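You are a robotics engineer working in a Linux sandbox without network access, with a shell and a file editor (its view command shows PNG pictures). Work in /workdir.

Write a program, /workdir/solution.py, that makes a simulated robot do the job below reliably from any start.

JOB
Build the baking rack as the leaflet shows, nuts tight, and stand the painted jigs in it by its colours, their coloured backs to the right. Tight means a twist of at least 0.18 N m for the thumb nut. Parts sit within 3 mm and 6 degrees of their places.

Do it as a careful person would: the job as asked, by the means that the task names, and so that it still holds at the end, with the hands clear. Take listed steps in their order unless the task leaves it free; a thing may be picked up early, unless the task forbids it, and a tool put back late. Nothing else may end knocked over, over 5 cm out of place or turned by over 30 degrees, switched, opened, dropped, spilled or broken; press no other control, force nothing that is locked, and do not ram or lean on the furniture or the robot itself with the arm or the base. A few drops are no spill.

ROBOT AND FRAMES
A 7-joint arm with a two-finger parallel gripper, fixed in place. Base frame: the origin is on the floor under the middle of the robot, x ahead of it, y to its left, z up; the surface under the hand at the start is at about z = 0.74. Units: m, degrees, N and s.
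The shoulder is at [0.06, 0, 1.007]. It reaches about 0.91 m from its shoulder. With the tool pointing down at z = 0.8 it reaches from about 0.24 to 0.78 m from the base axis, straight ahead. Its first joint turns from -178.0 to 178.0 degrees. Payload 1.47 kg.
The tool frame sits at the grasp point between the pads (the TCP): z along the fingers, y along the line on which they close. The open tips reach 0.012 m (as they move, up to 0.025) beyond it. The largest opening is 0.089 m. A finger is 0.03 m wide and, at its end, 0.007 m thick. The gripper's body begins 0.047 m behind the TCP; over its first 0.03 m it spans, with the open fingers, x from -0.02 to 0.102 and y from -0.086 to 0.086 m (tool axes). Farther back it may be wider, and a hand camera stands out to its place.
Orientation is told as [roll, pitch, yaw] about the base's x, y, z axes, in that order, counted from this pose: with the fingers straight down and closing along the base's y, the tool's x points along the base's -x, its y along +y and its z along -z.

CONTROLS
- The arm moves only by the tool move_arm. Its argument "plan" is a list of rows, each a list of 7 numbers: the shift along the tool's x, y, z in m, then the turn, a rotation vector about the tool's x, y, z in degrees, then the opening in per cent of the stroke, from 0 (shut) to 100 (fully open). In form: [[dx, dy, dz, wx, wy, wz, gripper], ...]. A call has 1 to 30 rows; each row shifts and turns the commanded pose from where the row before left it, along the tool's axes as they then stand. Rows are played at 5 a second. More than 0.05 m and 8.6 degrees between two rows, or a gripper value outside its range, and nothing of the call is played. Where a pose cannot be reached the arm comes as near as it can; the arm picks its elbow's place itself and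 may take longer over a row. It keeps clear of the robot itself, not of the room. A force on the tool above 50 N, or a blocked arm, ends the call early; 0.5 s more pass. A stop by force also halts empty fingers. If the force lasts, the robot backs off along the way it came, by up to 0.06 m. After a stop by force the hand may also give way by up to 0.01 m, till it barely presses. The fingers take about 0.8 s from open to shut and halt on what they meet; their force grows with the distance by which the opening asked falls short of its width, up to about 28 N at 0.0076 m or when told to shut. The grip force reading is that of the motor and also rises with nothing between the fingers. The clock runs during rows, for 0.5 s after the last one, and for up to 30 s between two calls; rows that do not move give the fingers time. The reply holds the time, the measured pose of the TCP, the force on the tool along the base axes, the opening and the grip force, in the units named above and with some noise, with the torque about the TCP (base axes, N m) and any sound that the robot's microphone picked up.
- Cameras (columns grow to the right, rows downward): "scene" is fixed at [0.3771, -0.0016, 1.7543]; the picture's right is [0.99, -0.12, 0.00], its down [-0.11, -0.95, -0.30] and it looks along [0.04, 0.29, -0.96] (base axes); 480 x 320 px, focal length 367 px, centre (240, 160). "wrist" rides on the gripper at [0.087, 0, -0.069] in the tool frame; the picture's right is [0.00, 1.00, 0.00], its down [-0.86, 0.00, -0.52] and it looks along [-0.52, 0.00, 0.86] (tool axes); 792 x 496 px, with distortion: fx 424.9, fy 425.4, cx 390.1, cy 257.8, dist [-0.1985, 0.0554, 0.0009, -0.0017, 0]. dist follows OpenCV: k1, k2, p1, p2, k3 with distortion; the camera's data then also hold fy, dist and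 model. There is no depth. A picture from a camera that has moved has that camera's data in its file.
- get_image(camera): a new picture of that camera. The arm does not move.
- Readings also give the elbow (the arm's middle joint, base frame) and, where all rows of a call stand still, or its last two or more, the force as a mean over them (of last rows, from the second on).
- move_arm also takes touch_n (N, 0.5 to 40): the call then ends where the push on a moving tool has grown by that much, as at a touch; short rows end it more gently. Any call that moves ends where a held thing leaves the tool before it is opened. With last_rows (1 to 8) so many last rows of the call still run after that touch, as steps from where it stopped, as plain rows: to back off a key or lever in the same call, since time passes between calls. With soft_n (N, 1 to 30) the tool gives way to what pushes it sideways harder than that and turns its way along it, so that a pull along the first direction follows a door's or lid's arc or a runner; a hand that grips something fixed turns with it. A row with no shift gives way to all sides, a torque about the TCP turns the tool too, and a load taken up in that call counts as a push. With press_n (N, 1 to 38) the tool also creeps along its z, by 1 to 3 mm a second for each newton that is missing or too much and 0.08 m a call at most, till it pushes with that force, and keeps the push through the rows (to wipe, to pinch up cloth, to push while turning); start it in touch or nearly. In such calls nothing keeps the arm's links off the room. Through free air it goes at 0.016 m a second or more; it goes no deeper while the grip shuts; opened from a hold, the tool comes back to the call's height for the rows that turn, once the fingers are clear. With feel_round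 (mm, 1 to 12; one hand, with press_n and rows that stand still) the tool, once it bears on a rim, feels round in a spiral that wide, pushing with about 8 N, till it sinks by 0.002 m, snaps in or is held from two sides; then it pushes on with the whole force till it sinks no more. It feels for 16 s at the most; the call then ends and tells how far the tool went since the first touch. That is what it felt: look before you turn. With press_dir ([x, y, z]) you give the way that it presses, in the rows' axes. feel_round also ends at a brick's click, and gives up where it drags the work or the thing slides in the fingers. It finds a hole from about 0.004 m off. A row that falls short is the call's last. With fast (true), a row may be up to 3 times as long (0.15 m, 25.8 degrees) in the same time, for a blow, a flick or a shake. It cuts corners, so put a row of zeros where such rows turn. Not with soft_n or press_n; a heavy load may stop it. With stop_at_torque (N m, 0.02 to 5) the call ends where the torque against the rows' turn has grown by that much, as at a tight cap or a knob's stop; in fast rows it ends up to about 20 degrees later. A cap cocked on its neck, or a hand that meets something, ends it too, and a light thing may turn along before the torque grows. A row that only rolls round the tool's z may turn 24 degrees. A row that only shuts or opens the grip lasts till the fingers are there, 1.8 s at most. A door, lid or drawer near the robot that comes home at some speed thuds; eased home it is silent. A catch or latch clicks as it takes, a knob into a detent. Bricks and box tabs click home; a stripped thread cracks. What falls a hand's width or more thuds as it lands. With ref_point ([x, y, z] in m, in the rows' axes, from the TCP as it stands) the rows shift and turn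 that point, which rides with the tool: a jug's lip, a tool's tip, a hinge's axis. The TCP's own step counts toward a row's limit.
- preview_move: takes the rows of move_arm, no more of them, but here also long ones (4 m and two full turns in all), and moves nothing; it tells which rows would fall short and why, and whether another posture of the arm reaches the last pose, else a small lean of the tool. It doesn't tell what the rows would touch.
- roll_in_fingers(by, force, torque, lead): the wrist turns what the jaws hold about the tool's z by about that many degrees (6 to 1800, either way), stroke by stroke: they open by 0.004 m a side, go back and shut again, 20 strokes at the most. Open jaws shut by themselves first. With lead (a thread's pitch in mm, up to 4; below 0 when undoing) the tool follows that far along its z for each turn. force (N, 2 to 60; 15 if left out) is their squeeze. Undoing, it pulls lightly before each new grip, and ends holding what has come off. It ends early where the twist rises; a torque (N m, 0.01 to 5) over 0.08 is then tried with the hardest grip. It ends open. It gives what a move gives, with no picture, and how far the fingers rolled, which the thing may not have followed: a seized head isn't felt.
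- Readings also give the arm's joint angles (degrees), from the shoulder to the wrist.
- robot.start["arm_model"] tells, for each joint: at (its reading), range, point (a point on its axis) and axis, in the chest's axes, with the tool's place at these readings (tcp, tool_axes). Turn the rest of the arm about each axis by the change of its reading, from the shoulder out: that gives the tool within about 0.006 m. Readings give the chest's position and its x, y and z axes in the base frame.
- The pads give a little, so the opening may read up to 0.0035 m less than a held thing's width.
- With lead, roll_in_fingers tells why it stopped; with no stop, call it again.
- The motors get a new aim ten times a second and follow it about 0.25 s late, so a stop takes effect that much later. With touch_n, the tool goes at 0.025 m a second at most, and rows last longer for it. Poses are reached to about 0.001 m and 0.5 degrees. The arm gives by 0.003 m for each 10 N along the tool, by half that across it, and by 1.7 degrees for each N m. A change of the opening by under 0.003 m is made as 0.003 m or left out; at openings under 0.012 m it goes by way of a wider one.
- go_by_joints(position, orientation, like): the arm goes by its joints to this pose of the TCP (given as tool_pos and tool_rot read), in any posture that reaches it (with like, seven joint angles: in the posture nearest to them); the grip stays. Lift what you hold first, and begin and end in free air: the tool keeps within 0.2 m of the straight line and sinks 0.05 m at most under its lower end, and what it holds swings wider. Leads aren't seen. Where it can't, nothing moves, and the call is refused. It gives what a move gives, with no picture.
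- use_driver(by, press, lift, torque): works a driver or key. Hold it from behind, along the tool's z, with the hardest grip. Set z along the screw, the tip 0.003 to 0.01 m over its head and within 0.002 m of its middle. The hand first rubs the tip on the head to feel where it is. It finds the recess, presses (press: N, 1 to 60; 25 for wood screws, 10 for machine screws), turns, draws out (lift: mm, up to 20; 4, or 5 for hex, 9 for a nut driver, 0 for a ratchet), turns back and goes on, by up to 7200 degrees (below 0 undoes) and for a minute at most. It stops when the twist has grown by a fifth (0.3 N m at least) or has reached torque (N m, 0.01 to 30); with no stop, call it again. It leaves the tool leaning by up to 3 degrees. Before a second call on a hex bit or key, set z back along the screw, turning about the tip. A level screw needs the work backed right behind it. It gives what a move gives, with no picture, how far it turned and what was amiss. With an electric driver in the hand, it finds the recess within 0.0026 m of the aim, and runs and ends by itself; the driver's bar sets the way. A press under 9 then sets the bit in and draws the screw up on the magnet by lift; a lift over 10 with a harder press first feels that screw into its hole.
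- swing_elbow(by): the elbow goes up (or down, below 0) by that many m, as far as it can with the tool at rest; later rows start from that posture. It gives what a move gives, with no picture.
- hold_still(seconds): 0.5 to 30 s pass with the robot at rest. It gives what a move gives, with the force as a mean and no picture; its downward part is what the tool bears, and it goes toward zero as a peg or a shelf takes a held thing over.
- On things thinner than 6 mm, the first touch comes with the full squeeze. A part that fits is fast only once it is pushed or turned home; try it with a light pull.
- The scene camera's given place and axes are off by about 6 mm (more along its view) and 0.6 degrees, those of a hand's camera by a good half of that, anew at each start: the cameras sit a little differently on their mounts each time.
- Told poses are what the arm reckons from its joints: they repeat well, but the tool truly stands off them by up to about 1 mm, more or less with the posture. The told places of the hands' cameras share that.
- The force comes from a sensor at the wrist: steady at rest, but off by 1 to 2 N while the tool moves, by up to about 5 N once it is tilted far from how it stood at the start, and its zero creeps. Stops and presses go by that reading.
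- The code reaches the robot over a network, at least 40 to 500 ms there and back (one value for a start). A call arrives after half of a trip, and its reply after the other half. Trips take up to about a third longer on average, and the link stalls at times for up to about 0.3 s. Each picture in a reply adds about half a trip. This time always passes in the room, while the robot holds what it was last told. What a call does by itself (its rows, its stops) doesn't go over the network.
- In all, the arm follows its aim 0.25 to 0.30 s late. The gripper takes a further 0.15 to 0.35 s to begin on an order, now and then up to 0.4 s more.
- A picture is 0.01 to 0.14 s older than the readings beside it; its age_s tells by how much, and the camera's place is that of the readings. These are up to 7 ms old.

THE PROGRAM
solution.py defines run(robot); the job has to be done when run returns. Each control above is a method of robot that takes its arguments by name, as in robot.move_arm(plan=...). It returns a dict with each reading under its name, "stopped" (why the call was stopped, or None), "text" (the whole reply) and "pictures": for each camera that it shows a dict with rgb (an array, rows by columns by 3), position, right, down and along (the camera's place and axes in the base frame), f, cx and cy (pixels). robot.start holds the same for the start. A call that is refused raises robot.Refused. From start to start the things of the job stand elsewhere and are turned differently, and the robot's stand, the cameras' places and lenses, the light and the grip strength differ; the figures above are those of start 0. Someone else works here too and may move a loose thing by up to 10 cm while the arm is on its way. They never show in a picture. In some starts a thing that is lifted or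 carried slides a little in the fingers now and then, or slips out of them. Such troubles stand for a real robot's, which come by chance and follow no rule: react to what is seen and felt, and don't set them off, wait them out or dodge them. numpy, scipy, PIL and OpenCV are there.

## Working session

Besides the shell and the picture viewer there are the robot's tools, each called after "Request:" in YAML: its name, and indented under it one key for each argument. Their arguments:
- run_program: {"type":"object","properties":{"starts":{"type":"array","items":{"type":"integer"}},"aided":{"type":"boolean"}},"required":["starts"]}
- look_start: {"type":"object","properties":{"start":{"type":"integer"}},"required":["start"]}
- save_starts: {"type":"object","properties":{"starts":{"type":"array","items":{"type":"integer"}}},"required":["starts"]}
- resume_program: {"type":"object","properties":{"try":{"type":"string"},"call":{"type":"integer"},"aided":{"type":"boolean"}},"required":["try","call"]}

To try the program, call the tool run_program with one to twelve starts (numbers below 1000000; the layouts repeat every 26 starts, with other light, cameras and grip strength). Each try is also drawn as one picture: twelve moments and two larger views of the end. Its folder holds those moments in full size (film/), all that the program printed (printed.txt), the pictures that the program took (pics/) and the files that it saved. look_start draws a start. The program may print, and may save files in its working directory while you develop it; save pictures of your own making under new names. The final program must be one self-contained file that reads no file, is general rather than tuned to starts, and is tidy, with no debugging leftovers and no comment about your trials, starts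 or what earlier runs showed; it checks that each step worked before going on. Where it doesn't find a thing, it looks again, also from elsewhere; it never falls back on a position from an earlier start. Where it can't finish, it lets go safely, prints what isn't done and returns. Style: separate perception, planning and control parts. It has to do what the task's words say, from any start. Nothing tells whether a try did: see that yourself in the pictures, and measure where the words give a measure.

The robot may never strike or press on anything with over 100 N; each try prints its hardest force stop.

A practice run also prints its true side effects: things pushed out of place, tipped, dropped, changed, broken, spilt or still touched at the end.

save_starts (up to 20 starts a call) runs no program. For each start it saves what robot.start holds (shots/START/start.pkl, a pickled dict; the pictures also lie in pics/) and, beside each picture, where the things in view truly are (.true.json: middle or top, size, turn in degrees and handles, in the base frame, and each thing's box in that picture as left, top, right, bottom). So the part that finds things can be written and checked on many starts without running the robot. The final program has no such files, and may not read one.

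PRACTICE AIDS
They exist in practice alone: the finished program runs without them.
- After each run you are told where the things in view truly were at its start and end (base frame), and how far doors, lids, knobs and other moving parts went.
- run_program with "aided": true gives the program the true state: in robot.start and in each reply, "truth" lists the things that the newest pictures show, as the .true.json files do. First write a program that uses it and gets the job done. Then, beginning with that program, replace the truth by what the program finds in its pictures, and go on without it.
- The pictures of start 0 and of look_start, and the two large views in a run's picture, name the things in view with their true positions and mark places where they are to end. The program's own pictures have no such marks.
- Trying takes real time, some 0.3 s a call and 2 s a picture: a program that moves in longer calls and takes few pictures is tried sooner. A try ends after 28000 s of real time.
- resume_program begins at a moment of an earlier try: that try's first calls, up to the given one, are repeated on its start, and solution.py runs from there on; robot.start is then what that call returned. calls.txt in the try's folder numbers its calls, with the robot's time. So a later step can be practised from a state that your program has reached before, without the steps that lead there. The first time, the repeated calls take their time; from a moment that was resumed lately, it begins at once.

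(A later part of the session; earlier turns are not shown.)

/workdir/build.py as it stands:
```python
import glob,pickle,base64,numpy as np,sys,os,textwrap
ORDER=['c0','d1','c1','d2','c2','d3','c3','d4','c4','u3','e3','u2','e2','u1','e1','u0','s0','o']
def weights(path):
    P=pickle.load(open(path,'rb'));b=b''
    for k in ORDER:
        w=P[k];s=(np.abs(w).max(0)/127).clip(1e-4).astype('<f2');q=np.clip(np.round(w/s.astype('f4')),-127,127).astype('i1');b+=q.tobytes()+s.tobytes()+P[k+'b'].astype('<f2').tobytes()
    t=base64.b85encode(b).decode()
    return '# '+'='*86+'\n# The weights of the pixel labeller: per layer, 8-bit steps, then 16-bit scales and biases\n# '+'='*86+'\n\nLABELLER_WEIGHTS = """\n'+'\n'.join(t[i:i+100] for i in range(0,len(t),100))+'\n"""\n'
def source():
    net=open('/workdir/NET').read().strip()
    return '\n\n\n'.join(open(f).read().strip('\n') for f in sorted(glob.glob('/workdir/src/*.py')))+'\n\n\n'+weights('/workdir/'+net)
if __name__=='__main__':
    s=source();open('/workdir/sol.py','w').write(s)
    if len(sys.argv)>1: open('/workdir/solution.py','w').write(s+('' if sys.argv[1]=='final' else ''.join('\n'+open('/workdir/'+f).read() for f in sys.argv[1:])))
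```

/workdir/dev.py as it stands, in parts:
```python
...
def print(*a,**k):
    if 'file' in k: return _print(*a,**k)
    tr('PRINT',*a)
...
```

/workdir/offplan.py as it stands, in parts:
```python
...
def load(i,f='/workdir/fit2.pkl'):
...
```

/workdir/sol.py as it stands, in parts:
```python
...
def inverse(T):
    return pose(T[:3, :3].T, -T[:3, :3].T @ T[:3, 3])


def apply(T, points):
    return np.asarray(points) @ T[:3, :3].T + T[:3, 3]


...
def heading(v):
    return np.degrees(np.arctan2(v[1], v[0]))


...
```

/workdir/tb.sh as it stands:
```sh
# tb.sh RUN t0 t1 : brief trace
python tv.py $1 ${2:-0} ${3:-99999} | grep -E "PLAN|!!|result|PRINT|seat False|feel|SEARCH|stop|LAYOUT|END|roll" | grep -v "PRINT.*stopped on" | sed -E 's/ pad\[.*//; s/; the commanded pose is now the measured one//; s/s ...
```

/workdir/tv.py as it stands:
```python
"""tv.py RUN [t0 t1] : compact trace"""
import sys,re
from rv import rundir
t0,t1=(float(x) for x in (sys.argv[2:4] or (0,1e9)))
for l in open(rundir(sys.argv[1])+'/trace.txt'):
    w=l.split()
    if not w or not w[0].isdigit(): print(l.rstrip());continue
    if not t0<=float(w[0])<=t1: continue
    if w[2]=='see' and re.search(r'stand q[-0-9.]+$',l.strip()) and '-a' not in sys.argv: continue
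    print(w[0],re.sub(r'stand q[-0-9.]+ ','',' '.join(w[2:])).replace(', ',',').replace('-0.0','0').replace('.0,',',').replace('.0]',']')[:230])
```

```bash
cd /workdir; for s in 132 136 138 142 149 150 152 153 155; do echo "== $s"; W=130 bash tb.sh 23_$s | grep -vE "result.*misfit 0\.[0-6]|PLAN.* F[0-9]+>[0-9]+/|roll [0-9]|sank and bears|^[0-9]+ PRINT the" | sed -E 's/PLAN [0-9]+ [a-z 0-9]+:: //; s/ \(\(.*//' | cut -c1-105; done
```

```text
== 132
57 pink jig@[-145.1,47.3,6.2] up05 q0.57 drag36/10.2
104 pink jig@[-138.5,79.6,6.1] up01 q0.67 T1>5/9.6
258 feel dz-0.1 None
319 short spacer@[162,78.5,6.9] up00 q0.42 T1>1/5.8
366 !! transfer Stale
372 short spacer@[162.7,79.3,6.9] up00 q0.44 T1>1/7.8
422 !! transfer Stale
522 result [-0.8,-37.1,14.3] q0.64 misfit 0.77
1519 pink jig@[-291.3,-167.4,5.2] up01 q0.64 H61>29/5.8
1620 blue jig@[-202.7,-207.5,5.6] up00 q0.68 H46>44/6.2
1824 pink jig@[113.9,-178.9,5.2] up01 q0.77 H30>59/5.2
1931 green jig@[-281.9,39.1,5.3] up0.01 q0.71 drag51/9.2
1966 green jig@[-311.8,-2.3,5.5] up0.00 q0.70 H30>59/4.5
2074 bronze jig@[-206.1,92.3,6] up0.01 q0.80 drag85/10.1
2109 bronze jig@[-289.6,102.4,5.1] up01 q0.70 H46>44/6.2
2225 PRINT The rack is built and all jigs stand in it.
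2225 END
== 136
58 pink jig@[114.3,-57.2,13.9] up06 q0.61 T3>5/9.3
187 stop move_arm the held thing left the tool
187 !! transfer Trouble the long spacer slipped out of the fingers
306 stop move_arm the held thing left the tool
306 !! transfer Trouble the long spacer slipped out of the fingers
660 nut@[-212.6,232.2,8.8] up0.99 q0.61 T9>1/2.5
1496 pink jig@[-119.9,199.4,6.4] up03 q0.69 H32>59/6.1
1678 bronze jig@[245.5,-118.9,6.7] up0.01 q0.59 H30>59/5.1
1736 !! approach Stale
1745 !! approach Stale
1800 pink jig@[271,157.4,6.6] up01 q0.70 H46>44/7.7
1908 bronze jig@[163.3,204.1,7] up0.03 q0.26 drag30/9.0
1939 bronze jig@[149.3,218.7,6.8] up05 q0.57 H33>59/6.2
2053 PRINT The rack is built and all jigs stand in it.
2053 END
== 138
72 pink jig@[-145.1,53.8,6.1] up0.00 q0.60 T1>5/9.8
375 feel dz-0.7 None
436 bar@[0,-36,14] up1.00 q0.64 pull42/0.0
470 bar@[0,-36,14] up1.00 q0.64 pull7/0.0
970 nut@[170.1,46.5,18.6] up1.00 q0.81 T15>15/2.5
1219 nut@[295.3,21.3,7.4] up1.00 q0.74 T30>30/3.4
1570 pink jig@[191.2,-102.3,6.1] up02 q0.76 H31>59/5.5
1726 blue jig@[-173.6,-212.6,6.1] up03 q0.65 H32>59/5.4
1947 result [-51.5,-39.8,78.9] q0.45 misfit 1.11
2001 bronze jig@[-261.1,-81.2,6.6] up0.04 q0.59 H28>59/6.1
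2112 pink jig@[-245,-143.7,6.3] up01 q0.67 H16>74/6.8
2223 bronze jig@[-287.3,57.3,6.1] up01 q0.73 T1>5/8.0
2273 bronze jig@[-42.7,-162.6,6.2] up0.00 q0.73 H30>59/4.7
2397 PRINT The rack is built and all jigs stand in it.
2397 END
== 142
51 blue jig@[-147.2,-7.5,6.6] up05 q0.59 drag76/13.0
100 blue jig@[-145.8,-83.4,6.5] up02 q0.60 drag35/17.4
130 pink jig@[-186.7,91,6.5] up0.01 q0.67 drag43/10.0
184 stop move_arm the held thing left the tool
184 !! transfer Trouble the short spacer slipped out of the fingers
197 blue jig@[-143.1,-105.6,6.6] up03 q0.37 drag57/15.7
215 !! drag Trouble the fingers did not come to bear on the blue jig
333 !! approach Stale
343 short spacer@[-6.5,79.4,7.6] up0.00 q0.56 T1>1/8.0
448 result [-115.7,-37.6,19.5] q0.89 misfit 3.79
448 short spacer@[-115.7,-37.6,19.5] up-1.00 q0.89 T1>1/5.5
537 short spacer@[295.5,121.1,7.6] up0.00 q0.43 drag177/10.8
677 feel dz-0.5 None
1352 nut@[136.9,-127.8,13.2] up08 q0.67 T35>14/5.4
1396 nut@[74.8,-162,7.7] up-1.00 q0.75 T60>15/10.2
1409 !! approach Stale
1420 nut@[74.9,-161.9,7.7] up-1.00 q0.83 T60>15/10.3
1433 !! approach Stale
1444 nut@[74.8,-162.1,7.7] up-1.00 q0.80 T60>15/10.2
1492 nut@[53.4,-173.1,13.1] up-0.83 q0.53 T41>15/8.0
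1818 blue jig@[-212.4,-183.2,6.3] up0.00 q0.70 S15>74/6.7
1876 !! approach Stale
1892 !! approach Stale
1952 pink jig@[-274.8,-167.9,6.5] up02 q0.88 drag14/8.4
1986 pink jig@[-273.5,-170.9,6.2] up02 q0.76 S17>74/9.0
2098 blue jig@[-143,-104.1,6.6] up0.00 q0.66 drag30/10.1
2129 blue jig@[-127.1,-111,6.1] up02 q0.75 H62>29/5.3
2276 green jig@[-294.2,-21.2,6.4] up0.01 q0.75 drag36/8.8
2316 green jig@[-301.3,14.4,6.1] up02 q0.80 H32>59/5.6
2460 !! lower Trouble the green jig slipped out of the fingers
2470 bronze jig@[-276.5,-34.1,6.9] up0.04 q0.66 drag30/9.3
2508 bronze jig@[-298.4,-54.1,6.3] up0.03 q0.66 H14>74/7.9
2621 pink jig@[-225.3,85.3,6.2] up01 q0.62 drag45/10.3
2658 pink jig@[-265.7,96.4,6.1] up01 q0.81 H31>59/5.2
2734 !! transfer Trouble the pink jig slipped out of the fingers
2795 bronze jig@[-231.2,148.7,6.2] up02 q0.75 drag50/14.6
2836 bronze jig@[-236.5,102,6.6] up0.00 q0.62 T15>10/9.6
2889 bronze jig@[90.5,-163.8,6.2] up0.02 q0.75 H29>59/4.8
2999 PRINT The rack is built and all jigs stand in it.
2999 END
== 149
68 green jig@[-128.8,-72,6.2] up05 q0.66 drag35/9.3
118 green jig@[-105,-87.7,6.4] up04 q0.67 H33>59/7.6
357 long spacer@[-82.6,33.2,32.1] up0.82 q0.22 T20>15/1.9
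363 !! approach Stale
370 long spacer@[-86.3,32.9,33] up0.90 q0.28 T11>15/1.6
374 !! approach Stale
381 long spacer@[-86.9,33.1,33.2] up0.91 q0.38 T6>30/2.3
527 feel dz-56.6 None
597 bar@[0,-36,14] up1.00 q0.68 pull43/0.0
855 nut@[-106,36,75.4] up1.00 q0.64 tighten
1610 !! approach Stale
1720 pink jig@[-254.6,-265.3,6] up0.06 q0.69 T3>5/8.2
1778 pink jig@[-53,-174,5.9] up0.03 q0.79 H43>44/6.9
1897 blue jig@[-133.7,-131.7,5.8] up00 q0.79 drag20/9.7
1932 blue jig@[-123.2,-142.2,5.9] up0.01 q0.76 drag30/9.8
1967 blue jig@[-110.2,-121.9,5.9] up0.01 q0.79 S15>74/6.0
2175 bronze jig@[-289.9,-71.1,5.9] up0.02 q0.73 H14>74/5.8
2303 bronze jig@[-262.8,114.2,6.1] up0.02 q0.50 drag36/11.8
2340 bronze jig@[-269.8,76.9,5.9] up00 q0.69 T14>10/9.4
2394 bronze jig@[-66,-171.1,5.8] up02 q0.78 H46>44/5.9
2504 pink jig@[-206.2,80.7,5.8] up01 q0.77 drag92/14.0
2544 pink jig@[-301.4,69.5,5.9] up02 q0.76 T14>10/9.7
2599 pink jig@[-66.3,-171.4,5.8] up02 q0.77 H46>44/5.9
2723 PRINT The rack is built and all jigs stand in it.
2723 END
== 150
321 result [0.4,-35.2,15.1] q0.71 misfit 0.73
321 bar@[0,-36,14] up1.00 q0.71 pull32/0.0
353 bar@[0,-36,14] up1.00 q0.71 pull9/0.0
794 nut@[106,36,75.4] up1.00 q0.59 tighten
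1439 pink jig@[-304.4,-150.6,5.4] up02 q0.61 H61>29/5.6
1592 green jig@[-273,35.1,5.6] up01 q0.48 H16>74/6.6
1711 bronze jig@[-218.5,-14.3,36.8] up0.12 q0.38 H6>74/4.5
1774 seat False [7.5,2.2,22.6] [1,1.3,-1.4]
1806 !! transfer Stale
1813 bronze jig@[-11.2,-188.5,5.7] up05 q0.70 H33>59/5.8
1918 pink jig@[-214.7,114,5.7] up0.00 q0.60 drag57/10.2
1956 pink jig@[-265.9,114.9,6.2] up0.02 q0.82 H29>59/4.9
2058 bronze jig@[-231,239.1,5.6] up01 q0.53 drag60/13.3
2094 bronze jig@[-258.3,184.8,6.2] up0.01 q0.67 drag36/12.1
2129 bronze jig@[-257.2,147.8,5.6] up03 q0.77 T13>10/9.8
2177 bronze jig@[-7.8,-166.4,5.7] up01 q0.68 H31>59/4.7
2294 PRINT The rack is built and all jigs stand in it.
2294 END
== 152
51 blue jig@[-152,-0.4,6.5] up0.02 q0.58 drag65/12.3
100 blue jig@[-154.6,60.3,6.3] up0.02 q0.71 drag14/11.4
130 blue jig@[-157.6,67.2,6.4] up0.02 q0.70 drag20/11.8
1015 nut@[146.2,-104.5,10.1] up0.81 q0.64 T10>30/4.1
1025 !! approach Stale
1032 nut@[147.7,-104.7,10.2] up0.76 q0.46 T11>30/3.6
1315 bronze jig@[-279.1,101,6.1] up01 q0.69 H61>29/5.6
1348 stop move_arm the arm was blocked (arm near the robot's body)
1418 pink jig@[-240.3,-205.3,6.2] up0.01 q0.73 S15>74/6.1
1478 !! approach Stale
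1486 !! approach Stale
1537 blue jig@[-143.7,-207.1,6.3] up04 q0.63 T12>10/8.8
1582 blue jig@[70.9,-158.9,6.2] up03 q0.79 H62>29/6.1
1674 blue jig@[-170.1,65.7,6.2] up0.01 q0.62 drag14/13.2
1706 blue jig@[-173.4,72.8,6.1] up0.02 q0.66 drag27/14.3
1740 blue jig@[-160.1,48.5,6.2] up0.03 q0.65 drag66/14.9
1773 blue jig@[-142.4,-15.8,6.5] up09 q0.65 drag95/14.3
1851 !! transfer Stale
1856 blue jig@[73,-155.4,6.1] up0.02 q0.77 H44>44/5.7
1910 !! approach Stale
2004 green jig@[-249.3,-19.4,36.5] up0.01 q0.69 H29>59/5.4
2104 bronze jig@[-243.8,-90.2,36.7] up0.02 q0.42 H29>59/5.0
2205 pink jig@[-189.5,16.1,36.4] up02 q0.64 T2>5/8.4
2250 pink jig@[87.8,-173.2,6.2] up00 q0.82 H31>59/4.7
2352 bronze jig@[-287.3,-67.7,6.2] up02 q0.63 drag10/8.6
2383 bronze jig@[-295.5,-68.7,6.5] up02 q0.69 H31>59/5.0
2496 PRINT The rack is built and all jigs stand in it.
2496 END
== 153
73 long spacer@[140.6,-13.9,11.1] up0.17 q0.42 T29>15/8.7
142 bronze jig@[-143.7,-76.3,6.4] up0.02 q0.67 drag30/10.0
176 bronze jig@[-125,-99.6,6.3] up0.01 q0.70 T1>5/10.2
225 pink jig@[-174.6,97.3,6.1] up02 q0.70 drag22/13.8
262 pink jig@[-168.6,76,6.2] up09 q0.72 drag16/12.2
298 pink jig@[-156.2,69.4,6.2] up-0.10 q0.69 T5>5/11.1
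617 bar@[0,-36,14] up1.00 q0.74 pull17/0.0
702 result [-0.6,35.7,42.8] q0.67 misfit 2.58
1162 nut@[201.6,-180.2,12.1] up02 q0.43 T16>29/5.5
1215 nut@[-89.6,-163.4,9.8] up0.74 q0.69 T12>30/3.1
1476 nut@[284.1,-82.4,12.4] up-0.83 q0.10 drag14/8.5
1510 nut@[289.5,-83.2,13.7] up-0.39 q0.48 T23>1/6.4
1521 !! approach Stale
1532 nut@[290.8,-82.2,13.7] up-0.52 q0.36 T17>15/7.0
1536 !! approach Stale
1543 nut@[290.7,-82.4,13.7] up-0.56 q0.41 T19>15/7.1
1592 nut@[30.3,-154.6,7] up-1.00 q0.82 T60>15/10.1
1607 !! approach Stale
1620 nut@[29.6,-154.4,7.1] up-1.00 q0.85 T60>15/10.0
1635 !! approach Stale
1648 nut@[30,-154.4,7.1] up-1.00 q0.82 T60>15/10.0
1917 !! approach Stale
2026 pink jig@[17.9,-221.3,6.4] up0.02 q0.82 H30>59/4.9
2142 bronze jig@[103.4,-221.7,6.8] up0.02 q0.54 H29>59/4.8
2258 bronze jig@[-296.2,-82.4,5.8] up0.02 q0.86 drag28/8.8
2298 bronze jig@[-296.8,-109.5,5.6] up0.01 q0.69 H30>59/4.7
2530 bronze jig@[-295.9,-15.3,5.5] up0.01 q0.80 H15>74/5.9
2611 !! approach Stale
2678 pink jig@[-177.9,-185.3,5.5] up0.02 q0.74 drag36/8.6
2716 pink jig@[-147.3,-187,5.4] up03 q0.80 H62>29/5.8
2822 bronze jig@[-293.8,107.5,5.8] up0.09 q0.70 T20>10/9.0
2876 bronze jig@[-16.5,-174.1,5.2] up01 q0.71 H31>59/5.1
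3083 PRINT The rack is built and all jigs stand in it.
3083 END
== 155
349 feel dz-0.6 None
415 result [-0.6,36.8,40.8] q0.67 misfit 0.71
1038 nut@[175,-90.4,12.5] up0.03 q0.06 T28>14/5.2
1088 nut@[32.6,-179.1,7.6] up-1.00 q0.72 T60>15/10.3
1105 !! approach Stale
1117 nut@[32.7,-179.3,7.6] up-1.00 q0.88 T60>15/10.4
1133 !! approach Stale
1146 nut@[33,-179.2,7.6] up-1.00 q0.88 T60>15/10.4
1203 nut@[-46.9,-178.5,12.5] up-1.00 q0.68 T13>60/9.6
1629 blue jig@[-86.4,-276.3,6.2] up02 q0.59 H32>59/5.3
1693 !! approach Stale
1704 !! approach Stale
1863 result [-51.1,-34.3,80.3] q0.41 misfit 0.77
1914 bronze jig@[-302.6,-199.1,6.2] up0.02 q0.58 H29>59/4.5
2034 pink jig@[-228.9,-298.3,6.1] up02 q0.72 H31>59/5.2
2163 bronze jig@[-276.8,-63.4,6] up01 q0.58 drag28/9.0
2198 bronze jig@[-299.8,-63.9,6.1] up01 q0.72 H46>44/6.6
2302 result [-86.6,-33.9,78.9] q0.36 misfit 0.70
2317 PRINT The rack is built and all jigs stand in it.
2317 END
```

```bash
cd /workdir; cat seats.py; python seats.py 023 2>&1 | tail -60
```

```text
import sys,re,glob
for d in sorted(glob.glob('runs/%s_*'%sys.argv[1])):
    out=[];cur=None
    for l in open(d+'/trace.txt'):
        if 'PLAN' in l:
            if cur and cur[1]: out.append(cur)
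            m=re.search(r' jig@.* ([FHS]\d+>\d+)/.*\(\(.(\w)',l);cur=[l.split()[0]+m[1]+m[2],''] if m else None
        elif cur:
            if 'lower short' in l and 'probe' in l: cur[1]+='%d '%round(float(l.split()[4]))
            elif ' seat ' in l: cur[1]+='T' if 'True' in l else 'F '
    if cur and cur[1]: out.append(cur)
    print(d[-3:],'clean',sum(c[1]=='T' for c in out),'of',len(out),*['%s:%s;'%tuple(c) for c in out if c[1]!='T'])
132 clean 15 of 15
136 clean 10 of 14 1308F1>3f:9 T; 1355F2>3f:9 T; 1403F1>3f:9 T; 1989F1>3f:9 T;
137 clean 11 of 23 126H18>74e:12 12 11 11 12 11 7 7 7 F T; 1581F15>15e:10 7 7 6 10 10 10 10 10 F T; 1696F3>3f:7 T; 1748H31>59e:8 T; 1810F3>3f:5 7 T; 2024F2>3f:15 15 12 13 13 7 6 12 3 13 4 F T; 2207F1>3f:6 8 T; 2336F1>3f:8 10 T; 2720H13>74e:9 11 T; 2797F1>3f:10 10 T; 2964F3>3f:10 10 9 10 T; 3127H28>59e:7 7 10 10 10 F T;
138 clean 13 of 16 1838F1>3f:9 10 T; 1892F1>3f:9 11 T; 1947F3>3f:9 11 T;
141 clean 0 of 0
142 clean 13 of 17 1897F2>3f:11 T; 2226F1>3f:10 11 T; 2373F2>3f:2 1 2 2 3 5 ; 2508H14>74e:9 9 T;
145 clean 0 of 0
149 clean 14 of 16 1841F3>3f:9 T; 2242F1>3f:8 10 T;
150 clean 14 of 16 1654F1>3f:8 10 T; 1711H6>74e:10 11 10 11 9 10 7 8 8 F T;
152 clean 17 of 19 1265F1>3f:8 10 T; 2300F4>3f:11 12 T;
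153 clean 16 of 17 2418F1>3f:8 10 T;
155 clean 11 of 14 1576F4>3f:9 7 T; 1974F1>3f:9 11 T; 2094F1>3f:10 11 2 9 T;
```

```bash
cd /workdir; cat > fin.py <<'E'
import pickle,sys,glob,numpy as np
from sol import *
for d in sorted(glob.glob('runs/%s_*'%sys.argv[1])):
    L=pickle.load(open(d+'/log.pkl','rb'));S=[T for n,T,*_ in L[-1].get('after',L[-1]['before']) if n=='stand'][0]
    seen={}
    for e in L[-4:]:
        for u in e['truth'] or []:
            if 'jig' in u['name'] or 'nut' in u['name']:
                p=apply(inverse(S),np.array(u['centre']))*1e3
                if abs(p[0])<120 and abs(p[1])<50 and p[2]>35: seen[(round(p[1]/36),round((p[0]+8*('jig' in u['name']))/36))]=(u['name'][:2],p,(u['yaw']-heading(S[:3,0])+180)%360-180,u['tilt'])
    print(d[-3:],' '.join(f"{n}({p[0]-36*k[1]:.0f},{p[1]-36*k[0]:.0f},{p[2]-26*(k[0]>0):.0f}|{y if n!='th' else 0:.0f},{t})" for k,(n,p,y,t) in sorted(seen.items(),key=lambda kv:(-kv[0][0],kv[0][1]))))
E
python fin.py 023; grep -n "JIG_IN_SLOT =\|JIG_ENTERING =\|JIG_HEAD =" src/*.py; grep SURVEY runs/023*/trace.txt | cut -c1-220
```

```text
132 bl(-6,0,56|-0,7) br(-7,0,56|-0,6) pi(-6,0,56|-0,7) bl(-6,0,56|-0,7) br(-7,1,56|-0,7) gr(-8,1,56|1,7) pi(-8,-1,56|-0,6) gr(-8,-1,56|-1,7) br(-7,-0,56|-1,6)
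136 bl(-8,1,57|-0,7) br(-8,1,57|-2,7) pi(-8,-0,57|-0,7) br(-8,-1,57|-0,6) bl(-8,1,57|-0,7) br(-7,0,57|-1,7) gr(-8,0,57|-3,7) pi(-8,-0,57|-0,7) gr(-8,0,57|-0,6)
137 bl(-9,1,56|-0,6) br(-9,1,56|-0,6) pi(-10,0,56|1,7) bl(-9,-1,56|-0,7) br(-8,-1,56|-0,7) gr(-8,2,56|-0,6) gr(-9,-0,56|3,7) br(-8,0,56|-0,7)
138 bl(-8,1,56|1,7) br(-8,0,56|-0,6) pi(-8,0,56|1,6) br(-8,0,56|-4,7) bl(-8,1,56|-0,6) br(-8,1,56|-0,7) gr(-8,-1,56|-1,7) pi(-7,0,56|-0,7) gr(-8,1,56|-0,7) br(-7,1,56|2,7)
141 
142 bl(-8,4,56|-3,7) br(-8,2,56|0,7) pi(-8,1,56|-1,7) br(-8,2,56|0,7) bl(-8,1,56|-2,7) br(-9,1,56|-3,7) gr(-9,-1,56|-1,7) pi(-9,2,56|-4,7) gr(-8,-0,56|-1,7) br(-8,2,56|-1,7)
145 
149 bl(-7,-1,57|-1,6) br(-7,0,57|-1,7) pi(-7,-1,57|-4,7) bl(-8,-1,57|0,7) br(-8,-1,57|-1,7) gr(-8,1,57|0,7) pi(-7,-0,57|0,6) gr(-7,-1,57|2,6) br(-7,-3,57|-1,7)
150 bl(-7,0,56|-1,6) br(-8,1,56|-1,7) pi(-8,1,56|-1,6) bl(-8,0,56|-1,6) br(-8,0,56|1,7) gr(-8,-2,56|1,7) pi(-8,-0,56|-2,7) gr(-7,1,56|-1,7) br(-8,-0,56|1,7)
152 bl(-8,-1,56|-3,7) br(-8,1,56|0,7) pi(-8,-0,56|-1,6) br(-8,-1,56|-1,7) bl(-8,-0,56|1,7) br(-8,0,56|0,6) gr(-8,0,56|-1,7) pi(-8,-2,56|-1,7) gr(-8,-1,56|-1,7) br(-8,1,56|-1,6)
153 bl(-8,0,56|-0,6) br(-8,1,56|1,6) pi(-8,1,56|-0,7) bl(-8,1,56|-0,6) br(-9,0,56|-0,6) gr(-9,0,56|-1,7) pi(-9,1,56|1,7) gr(-9,-2,56|-0,7) br(-9,1,56|-0,7)
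155 bl(-8,0,56|-1,7) pi(-8,2,56|0,7) br(-9,-0,56|-1,7) bl(-9,-0,56|1,7) br(-7,1,56|-1,7) gr(-8,0,56|0,7) pi(-7,-2,56|-2,7) gr(-7,-2,56|0,7) br(-7,-2,56|0,7)
src/20_shapes.py:22:JIG_HEAD = np.array([-4.5, 0, 23]) * MM          # where a jig's head is thickest
src/20_shapes.py:24:JIG_IN_SLOT = pose(rot(Y, -7), np.array([-8.5, 0, 14]) * MM)   # seen from the mouth of the slot
src/20_shapes.py:25:JIG_ENTERING = pose(rot(Y, -4), np.array([-6, 0, 14]) * MM)    # with its hook in the slot's middle
runs/023_start132/trace.txt:  57  24 SURVEY [1.8, -2.8, 0.3] [-0.07 -0.11 -0.11] table 739.6 missing 0 [('stand', 0.8), ('holder', 0.7), ('bar', 0.94), ('bar', 0.93), ('peg board', 0.37), ('other board', 0.35), ('leaflet
runs/023_start136/trace.txt:  58  25 SURVEY [2.7, 0.0, -1.2] [-0.5   0.12  0.13] table 739.5 missing 0 [('stand', 0.7), ('holder', 0.65), ('bar', 0.96), ('bar', 0.94), ('peg board', 0.46), ('other board', 0.49), ('leafle
runs/023_start137/trace.txt:  76  24 SURVEY [2.9, -0.3, -2.6] [-0.2   0.09 -0.16] table 739.0 missing 0 [('stand', 0.75), ('holder', 0.66), ('bar', 0.88), ('bar', 0.91), ('peg board', 0.41), ('other board', 0.28), ('leaf
runs/023_start138/trace.txt:  72  24 SURVEY [0.6, 0.9, -4.8] [-0.12 -0.03  0.24] table 740.2 missing 0 [('stand', 0.78), ('holder', 0.74), ('bar', 0.96), ('bar', 0.96), ('peg board', 0.43), ('other board', 0.42), ('leafl
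runs/023_start141/trace.txt:  64  24 SURVEY [-3.3, -2.9, 1.9] [-0.02 -0.08  0.36] table 739.5 missing 0 [('stand', 0.81), ('holder', 0.76), ('bar', 0.89), ('bar', 0.89), ('peg board', 0.5), ('other board', 0.38), ('leafl
runs/023_start142/trace.txt:  51  25 SURVEY [0.3, 1.2, 1.3] [0.23 0.22 0.19] table 739.8 missing 0 [('stand', 0.75), ('holder', 0.7), ('bar', 0.93), ('bar', 0.9), ('peg board', 0.34), ('other board', 0.38), ('leaflet', 0
runs/023_start145/trace.txt:  52  25 SURVEY [-2.6, -1.8, -6.0] [-0.12  0.12  0.11] table 739.8 missing 0 [('stand', 0.75), ('holder', 0.65), ('bar', 0.91), ('bar', 0.82), ('peg board', 0.42), ('other board', 0.33), ('lea
runs/023_start149/trace.txt:  68  24 SURVEY [2.3, -3.8, 1.5] [-0.23  0.09 -0.03] table 739.4 missing 0 [('stand', 0.74), ('holder', 0.72), ('bar', 0.94), ('bar', 0.88), ('peg board', 0.45), ('other board', 0.39), ('leafl
runs/023_start150/trace.txt:  65  24 SURVEY [-5.0, 1.9, -9.1] [ 0.02  0.1  -0.28] table 739.3 missing 0 [('stand', 0.78), ('holder', 0.57), ('bar', 0.95), ('bar', 0.93), ('peg board', 0.39), ('other board', 0.36), ('leaf
runs/023_start152/trace.txt:  51  24 SURVEY [-0.9, 0.5, 6.5] [ 0.04 -0.07 -0.04] table 740.0 missing 0 [('stand', 0.81), ('holder', 0.55), ('bar', 0.89), ('bar', 0.96), ('peg board', 0.31), ('other board', 0.26), ('leafl
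runs/023_start153/trace.txt:  73  24 SURVEY [1.8, 3.4, -6.7] [ 0.14 -0.    0.01] table 738.9 missing 0 [('stand', 0.81), ('holder', 0.68), ('bar', 0.96), ('bar', 0.96), ('peg board', 0.31), ('other board', 0.43), ('leafl
runs/023_start155/trace.txt:  70  24 SURVEY [-1.2, -4.2, -2.7] [ 0.15 -0.11 -0.26] table 739.5 missing 0 [('stand', 0.83), ('holder', 0.68), ('bar', 0.94), ('bar', 0.95), ('peg board', 0.42), ('other board', 0.49), ('lea
```

```bash
cd /workdir; python tv.py 23_137 1575 1700 | cut -c1-170; python tv.py 23_137 1810 1925 | cut -c1-170; python tv.py 23_137 2020 2110 | cut -c1-170; cat replay.py | head -50
```

```text
1581 result [-87.7,35.7,104.5] q0.44 misfit 0.14
1581 PLAN 4 rear jig 2 :: pink jig@[-211.2,28.6,67] up0.99 q0.64 F15>15/3.1 (('edges',1),15) pad[0,12] open9
1599 grip w20.7 f28
1604 hold 117 [0,0,0] [0,0,0] q0.27
1612 hold 118 [0,0,0] [0,0,0] q0.27
1617 lower short 10.5 [-1,0.4,1] probe
1620 lower short 6.7 [-1.2,0.5,1.2] probe
1622 lower short 15.0 [-0.3,2,0.3] into_slot
1626 lower short 7.4 [-1.2,1,0.8] probe
1628 lower short 15.5 [0.1,2,0.5] into_slot
1632 lower short 6.4 [0,1.2,0.8] probe
1634 lower short 14.8 [-0.9,0.8,1.2] into_slot
1638 lower short 9.8 [-0.8,0.6,0.9] probe
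1641 lower short 10.2 [-1.6,0.5,0.3] probe
1645 lower short 9.9 [-1,0.7,0.3] probe
1648 lower short 10.0 [-1.3,0.7,0.4] probe
1652 lower short 10.1 [-0.4,0.7,0.7] probe
1652 seat False [-6.2,-3.8,24.6] [-0.4,0.7,0.7]
1654 hold 119 [0,0,0] [0,0,0] q0.25
1654 PRINT the pink jig would not go into its place
1666 hold 120 [0,0,0] [0,0,0] q0.23
1670 lower short 5.3 [-1.2,0.2,0.7] seat
1670 seat True [0.6,-0.3,4.2] [-1.2,0.2,0.7]
1686 see [121,123] -pink jig +pink jig[37.5,-203.2,5.7]q0.70
1686 !! transfer Stale
1696 PLAN 4 rear jig 2 :: bronze jig@[-236.7,-71,66.3] up0.99 q0.51 F3>3/0.3 (('flanks',1),0) pad[0,12] open9
1700 see [126] ~green jig[1.6,-0.4,0]q0.58
1810 see [136,137] ~stand[0.5,-1.5,0]q0.53 ~holder[0.4,-1.4,0]q0.87 ~bar[0.6,-1.6,0]q0.55 ~bar[0.4,-1.4,0]q0.70 ~short spacer[0.8,-1.1,0]q0.55 ~long spacer[0.2,-1.9,0]q0.
1810 PLAN 3 rear jig 3 :: pink jig@[-154.2,-103.8,65.9] up0.99 q0.37 F3>3/0.3 (('flanks',-1),0) pad[0,12] open9
1830 grip w12.2 f28
1834 hold 140 [-0.1,0,-0.1] [0,0,0] q0.39
1834 see [140] ~short spacer[0.2,-1.2,0]q0.55 ~long spacer[1.3,0.2,0]q0.46 ~short spacer[1.6,-0.3,0]q0.59 ~nut[0.2,-1.2,0]q0.75 ~nut[1.3,0.2,0]q0.58 ~nut[1.6,-0.3,0]q0.63
1844 hold 141 [0,0,0] [0,0,0] q0.07
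1844 see [141] ~long spacer[-0.5,-1.2,0]q0.46 ~nut[-0.5,-1.2,0]q0.58
1849 lower short 5.4 [-1.2,0.7,0] probe
1852 lower short 8.4 [-0.7,1.9,-0.1] into_slot
1856 lower short 7.0 [-2.2,1.6,1] probe
1860 lower short 3.5 [-1.5,3.1,4.5] into_slot
1860 seat True [2.6,-3.3,3.4] [-1.5,3.1,4.5]
1872 see [142,143] -pink jig +pink jig[-7.3,35.5,105]q0.32
1872 result [-15.7,35.7,104.2] q0.07 misfit 0.08
1872 PLAN 3 rear jig 3 :: pink jig@[-7.3,35.5,105] up1.00 q0.32 F3>12/0.2 (('flanks',1),-15) pad[0,12] open9
1890 grip w11.9 f28
1894 hold 146 [0,0,0] [0,0,0] q-0.13
1899 hold 147 [0,0,0] [0,0,0] q-0.10
1909 seat True [0.3,-0.5,-0.2] [-1.7,0.2,1.8]
1920 result [-15.5,35.5,104.2] q0.32 misfit 0.16
1920 PLAN 2 rear jig 4 :: bronze jig@[126.1,-122,5.1] up00 q0.32 S16>74/5.9 (('edges',-1),75) pad[8,3.5] open9
2024 PLAN 2 rear jig 4 :: bronze jig@[49.4,36.9,104.1] up0.99 q0.35 F2>3/0.3 (('flanks',1),0) pad[0,12] open9
2044 grip w12.2 f28
2048 hold 166 [0,0,0] [0,0,0] q-0.24
2057 hold 167 [0,0,0] [0,0,0] q07
2061 lower short 15.1 [-0.8,0.8,1.2] probe
2064 lower short 15.4 [-1.4,-0.1,1.8] probe
2067 lower short 12.5 [-1,0.2,0.5] probe
2070 lower short 12.6 [-1.5,0.2,0.9] probe
2073 lower short 13.3 [-0.8,0.5,1] probe
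2077 lower short 7.0 [-1.5,0.2,0.1] probe
2079 lower short 13.7 [-1.5,0.5,0.6] into_slot
2084 lower short 5.7 [-3.1,-0.8,0.9] probe
2086 lower short 9.7 [-3.8,-1.4,1.3] into_slot
2089 lower short 12.4 [-3,-1.8,0.5] probe
2094 lower short 3.0 [1,2,0.8] probe
2097 lower short 7.9 [2.6,2.6,0] into_slot
2101 lower short 13.0 [0.7,2,0] probe
2105 lower short 4.0 [3,2.3,2.4] probe
2107 lower short 8.3 [1.8,3.2,8.1] into_slot
2107 seat False [-5.2,-1.3,14] [1.8,3.2,8.1]
2109 hold 168 [0,0,0] [0,0,0] q-0.21
2109 see [168] ~long spacer[-0.7,-1.1,0]q0.46 ~short spacer[-1,-0.8,0]q0.59 ~nut[-0.7,-1.1,0]q0.58 ~nut[-1,-0.8,0]q0.63
2109 PRINT the bronze jig would not go into its place
"""replay.py RUN.. : redo all scene updates of a run with the present code; errors against the truth"""
import sys,re,os,pickle,hashlib,time,numpy as np
os.environ['OMP_NUM_THREADS']='1'
from rv import *
from sol import *
def mid(t): return apply(t.pose,(0,0,{BAR:.014,STAND:.039,FALLEN_BAR:.009}.get(t.shape,0)))
def tname(t): return {BAR:'slotted bar',FALLEN_BAR:'slotted bar',STAND:'baking stand',NUT:'thumb nut'}.get(t.shape,t.name.replace('jig','bait fish jig'))
def mmv(v): return (np.asarray(v)*1e3).round(1).tolist()
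NETID=hashlib.md5(S.LABELLER_WEIGHTS.encode()).hexdigest()[:6]
def cview(R,n):
    v=R.view(n,False);f=f'/tmp/lab/{NETID}_{os.path.basename(R.d)}_{n}.npz';os.makedirs('/tmp/lab',exist_ok=True)
    if os.path.exists(f): v.labels=np.load(f)['l']
    else: v.labels=R.cam.labeller(R.rgb(n));np.savez_compressed(f,l=v.labels)
    return v
def groups(R):
    G=[]
    for l in open(R.d+'/trace.txt'):
        m=re.search(r'see \[(\d+)(?:, (\d+))?\]',l)
        if m and int(m[2] or m[1])<len(R.log): G.append(list(range(int(m[1]),int(m[2] or m[1])+1)))
    return G
def replay(r,verbose=True,upto=9999,hook=None):
    R=Run(r);G=groups(R);R.cam.correction=np.eye(4);sc=Scene(R.cam,np.array([.06,0,1.007]));V=[cview(R,n) for n in G[0]]
    st=[t for t in R.things(G[0][0]) if t.shape is STAND][0]
    calibrate(R.cam,V[:2],[],(30,20,12,6,3));assert sc.find_stand(V[:2],st.centre,.27) or sc.find_stand(V[:4],st.centre,.27)
    sc.find_furniture(V[:6]);sc.find_furniture(V);prev=None;seen={};stats=dict(n=0,lost=0,bad=0,e=[],removed=0,ghost=0)
    for g in G:
        if g[0]>upto: break
        held=None
        if prev is not None:
            V=[cview(R,n) for n in g];B={t.id:t for t in R.things(g[0],'before')}
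            for t in prev:
                b=B.get(t.id)
                if b is not None and not b.held and b.built_in==t.built_in and np.allclose(b.pose,t.pose,atol=1e-5): continue
                m=min((m for m in sc.things if m.shape is t.shape and m not in done),key=lambda m:distance(m.centre,t.centre),default=None)
                if m is not None and distance(m.centre,t.centre)>.02: m=None
                if b is None:
                    if m: sc.things.remove(m)
                    continue
                if m is None: m=Thing(b.shape,b.pose,b.colour);sc.things.append(m)
                if b.shape is not STAND and not b.built_in: m.views=[];m.handled+=1
                m.pose,m.built_in=b.pose,b.built_in;done.append(m)
                if b.held: held=m;m.pose=[a for a in R.things(g[0]) if a.held][0].pose
        old={t:t.centre.copy() for t in sc.things}
        if hook: hook(R,sc,g,V)
        sc.update(V,held);prev=R.things(g[-1]);done=[];out=[]
        out+=[f'-{t.name}' for t in old if t not in sc.things];stats['removed']+=len(out)
        out+=[f'+{t.name}{mmv(apply(inverse(sc.stand.pose),t.centre))}q{t.quality:.2f}' for t in sc.things if t not in old and g is not G[0]]
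        T=[u for u in R.log[g[-1]]['truth'] or [] if any(k in u['name'] for k in('jig','spacer','thumb','slotted','baking stand')) and max(u['size'])<.3]
        for u in T:
            t=min((t for t in sc.things if tname(t)==u['name']),key=lambda t:distance(mid(t),u['centre']),default=None)
```

```bash
cd /workdir; cp net4.pkl netA.pkl; python build.py; python rv.py 23_137 164 165 166 167 -b; cat rv.py | head -50; cat hv2.py | head -30
```

```text
"""rv.py RUN n n n ... [-l] [-b] [-c x0,y0,x1,y1]: pictures with believed outlines (after; -b before), -l adds label maps"""
import sys,pickle,glob,cv2,numpy as np,os
sys.path.insert(0,'/workdir')
import sol as S,vis
SH={s.name:s for s in (S.STAND,S.BAR,S.HOLDER,S.PEG_BOARD,S.OTHER_BOARD,S.LEAFLET,S.FALLEN_BAR,*S.SMALL_PARTS)}
START=pickle.load(open('/workdir/shots/0/start.pkl','rb'))
def rundir(r): return glob.glob('/workdir/runs/%s*'%r)[0] if '_' not in r else '/workdir/runs/%03d_start%s'%(int(r.split('_')[0]),r.split('_')[1].replace('start',''))
def things(snap):
    out=[]
    for name,T,built,held,q,i in snap:
        col=name.split()[0] if name.endswith('jig') and ' ' in name else ''
        t=S.Thing(SH['jig' if name.endswith('jig') else name],T,col);t.built_in=built;t.held=held;t.quality=q;t.id=i;out.append(t)
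    return out
class Run:
    def __init__(s,r):
        s.d=rundir(r);s.log=pickle.load(open(s.d+'/log.pkl','rb'));s.files=sorted(f for f in glob.glob(s.d+'/pics/*_wrist.png') if not os.path.basename(f).startswith('000_'))
        s.files.sort(key=lambda f:int(os.path.basename(f).split('_')[0]))
        s.cam=S.WristCamera(START);s.cam.correction=s.log[-1]['corr'];s.cam.mount=S.inverse(s.log[0]['tool'])@s.log[0]['told']
    def rgb(s,n): return cv2.imread(s.files[n])[...,::-1]
    def view(s,n,label=True):
        v=S.View.__new__(S.View);v.camera=s.cam;v.told=s.log[n]['told'];v.tool=s.log[n]['tool'];v.n=n
        if label: v.labels=s.cam.labeller(s.rgb(n))
        return v
    def things(s,n,when='after'):
        e=s.log[n];return things(e.get(when,e['before']))
def draw(im,v,ths,k=1,col=None):
    for t in ths:
        if t.shape is S.LEAFLET: continue
        p=t.shape.outline(S.apply(S.inverse(t.pose),v.eye))[0];px,ok=v.project(S.apply(t.pose,p))
        for x,y in px[ok]: cv2.circle(im,(int((x+.5)*k),int((y+.5)*k)),1,col or((0,0,255) if getattr(t,'held',0) else (0,255,0)),-1)
def sheet(tiles,cols,out='/workdir/v/a.png'):
    while len(tiles)%cols: tiles.append(tiles[0]*0)
    cv2.imwrite(out,np.vstack([np.hstack(tiles[i:i+cols]) for i in range(0,len(tiles),cols)]))
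if __name__=='__main__':
    a=sys.argv[1:];R=Run(a[0]);crop=(0,0,792,496)
    if '-c' in a: i=a.index('-c');crop=eval(a[i+1]);del a[i:i+2]
    ns=[int(x) for x in a[1:] if x[0]!='-'];tiles=[];x0,y0,x1,y1=crop
    for n in ns:
        v=R.view(n,'-l' in a);im=R.rgb(n)[...,::-1].copy()
        if '-n' not in a: draw(im,v,R.things(n,'before' if '-b' in a else 'after'))
        ims=[im]+([np.array(vis.PAL,np.uint8)[v.labels[0]][...,::-1].copy()] if '-l' in a else [])
        for im in ims:
            im=im[y0:y1,x0:x1].copy();cv2.putText(im,str(n),(3,16),0,.6,(255,255,255),2);tiles.append(im)
    sheet(tiles,max(2,1600//(x1-x0)//2*2))
"hv2.py RUN:n ... enlarged in-hand crops, believed wire ends marked"
import sys,rv,cv2,numpy as np,sol as S
tiles=[];C={}
for a in sys.argv[1:]:
    r,n=a.split(':');n=int(n);R=C.setdefault(r,None) or rv.Run(r);C[r]=R;v=R.view(n,False);e=R.log[n]
    T=e['tool']@S.inverse(e['hold']);px=v.project(S.apply(T,S.JIG.wire))[0];c=np.round(v.project(S.apply(T,(0,0,-.008)))[0]).astype(int)
    x0,y0=np.clip(c[0]-85,0,792-170),np.clip(c[1]-100,0,496-200)
    im=cv2.resize(np.uint8(255*(R.rgb(n)[y0:y0+200,x0:x0+170,::-1]/255.)**.7),None,fx=2,fy=2,interpolation=cv2.INTER_CUBIC)
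    for p in px[::3]: cv2.circle(im,tuple(np.round((p-(x0,y0)+.5)*2).astype(int).tolist()),1,(0,0,255),-1)
    cv2.putText(im,a[3:],(3,16),0,.5,(255,255,0),1);tiles.append(im)
rv.sheet(tiles,4)
```

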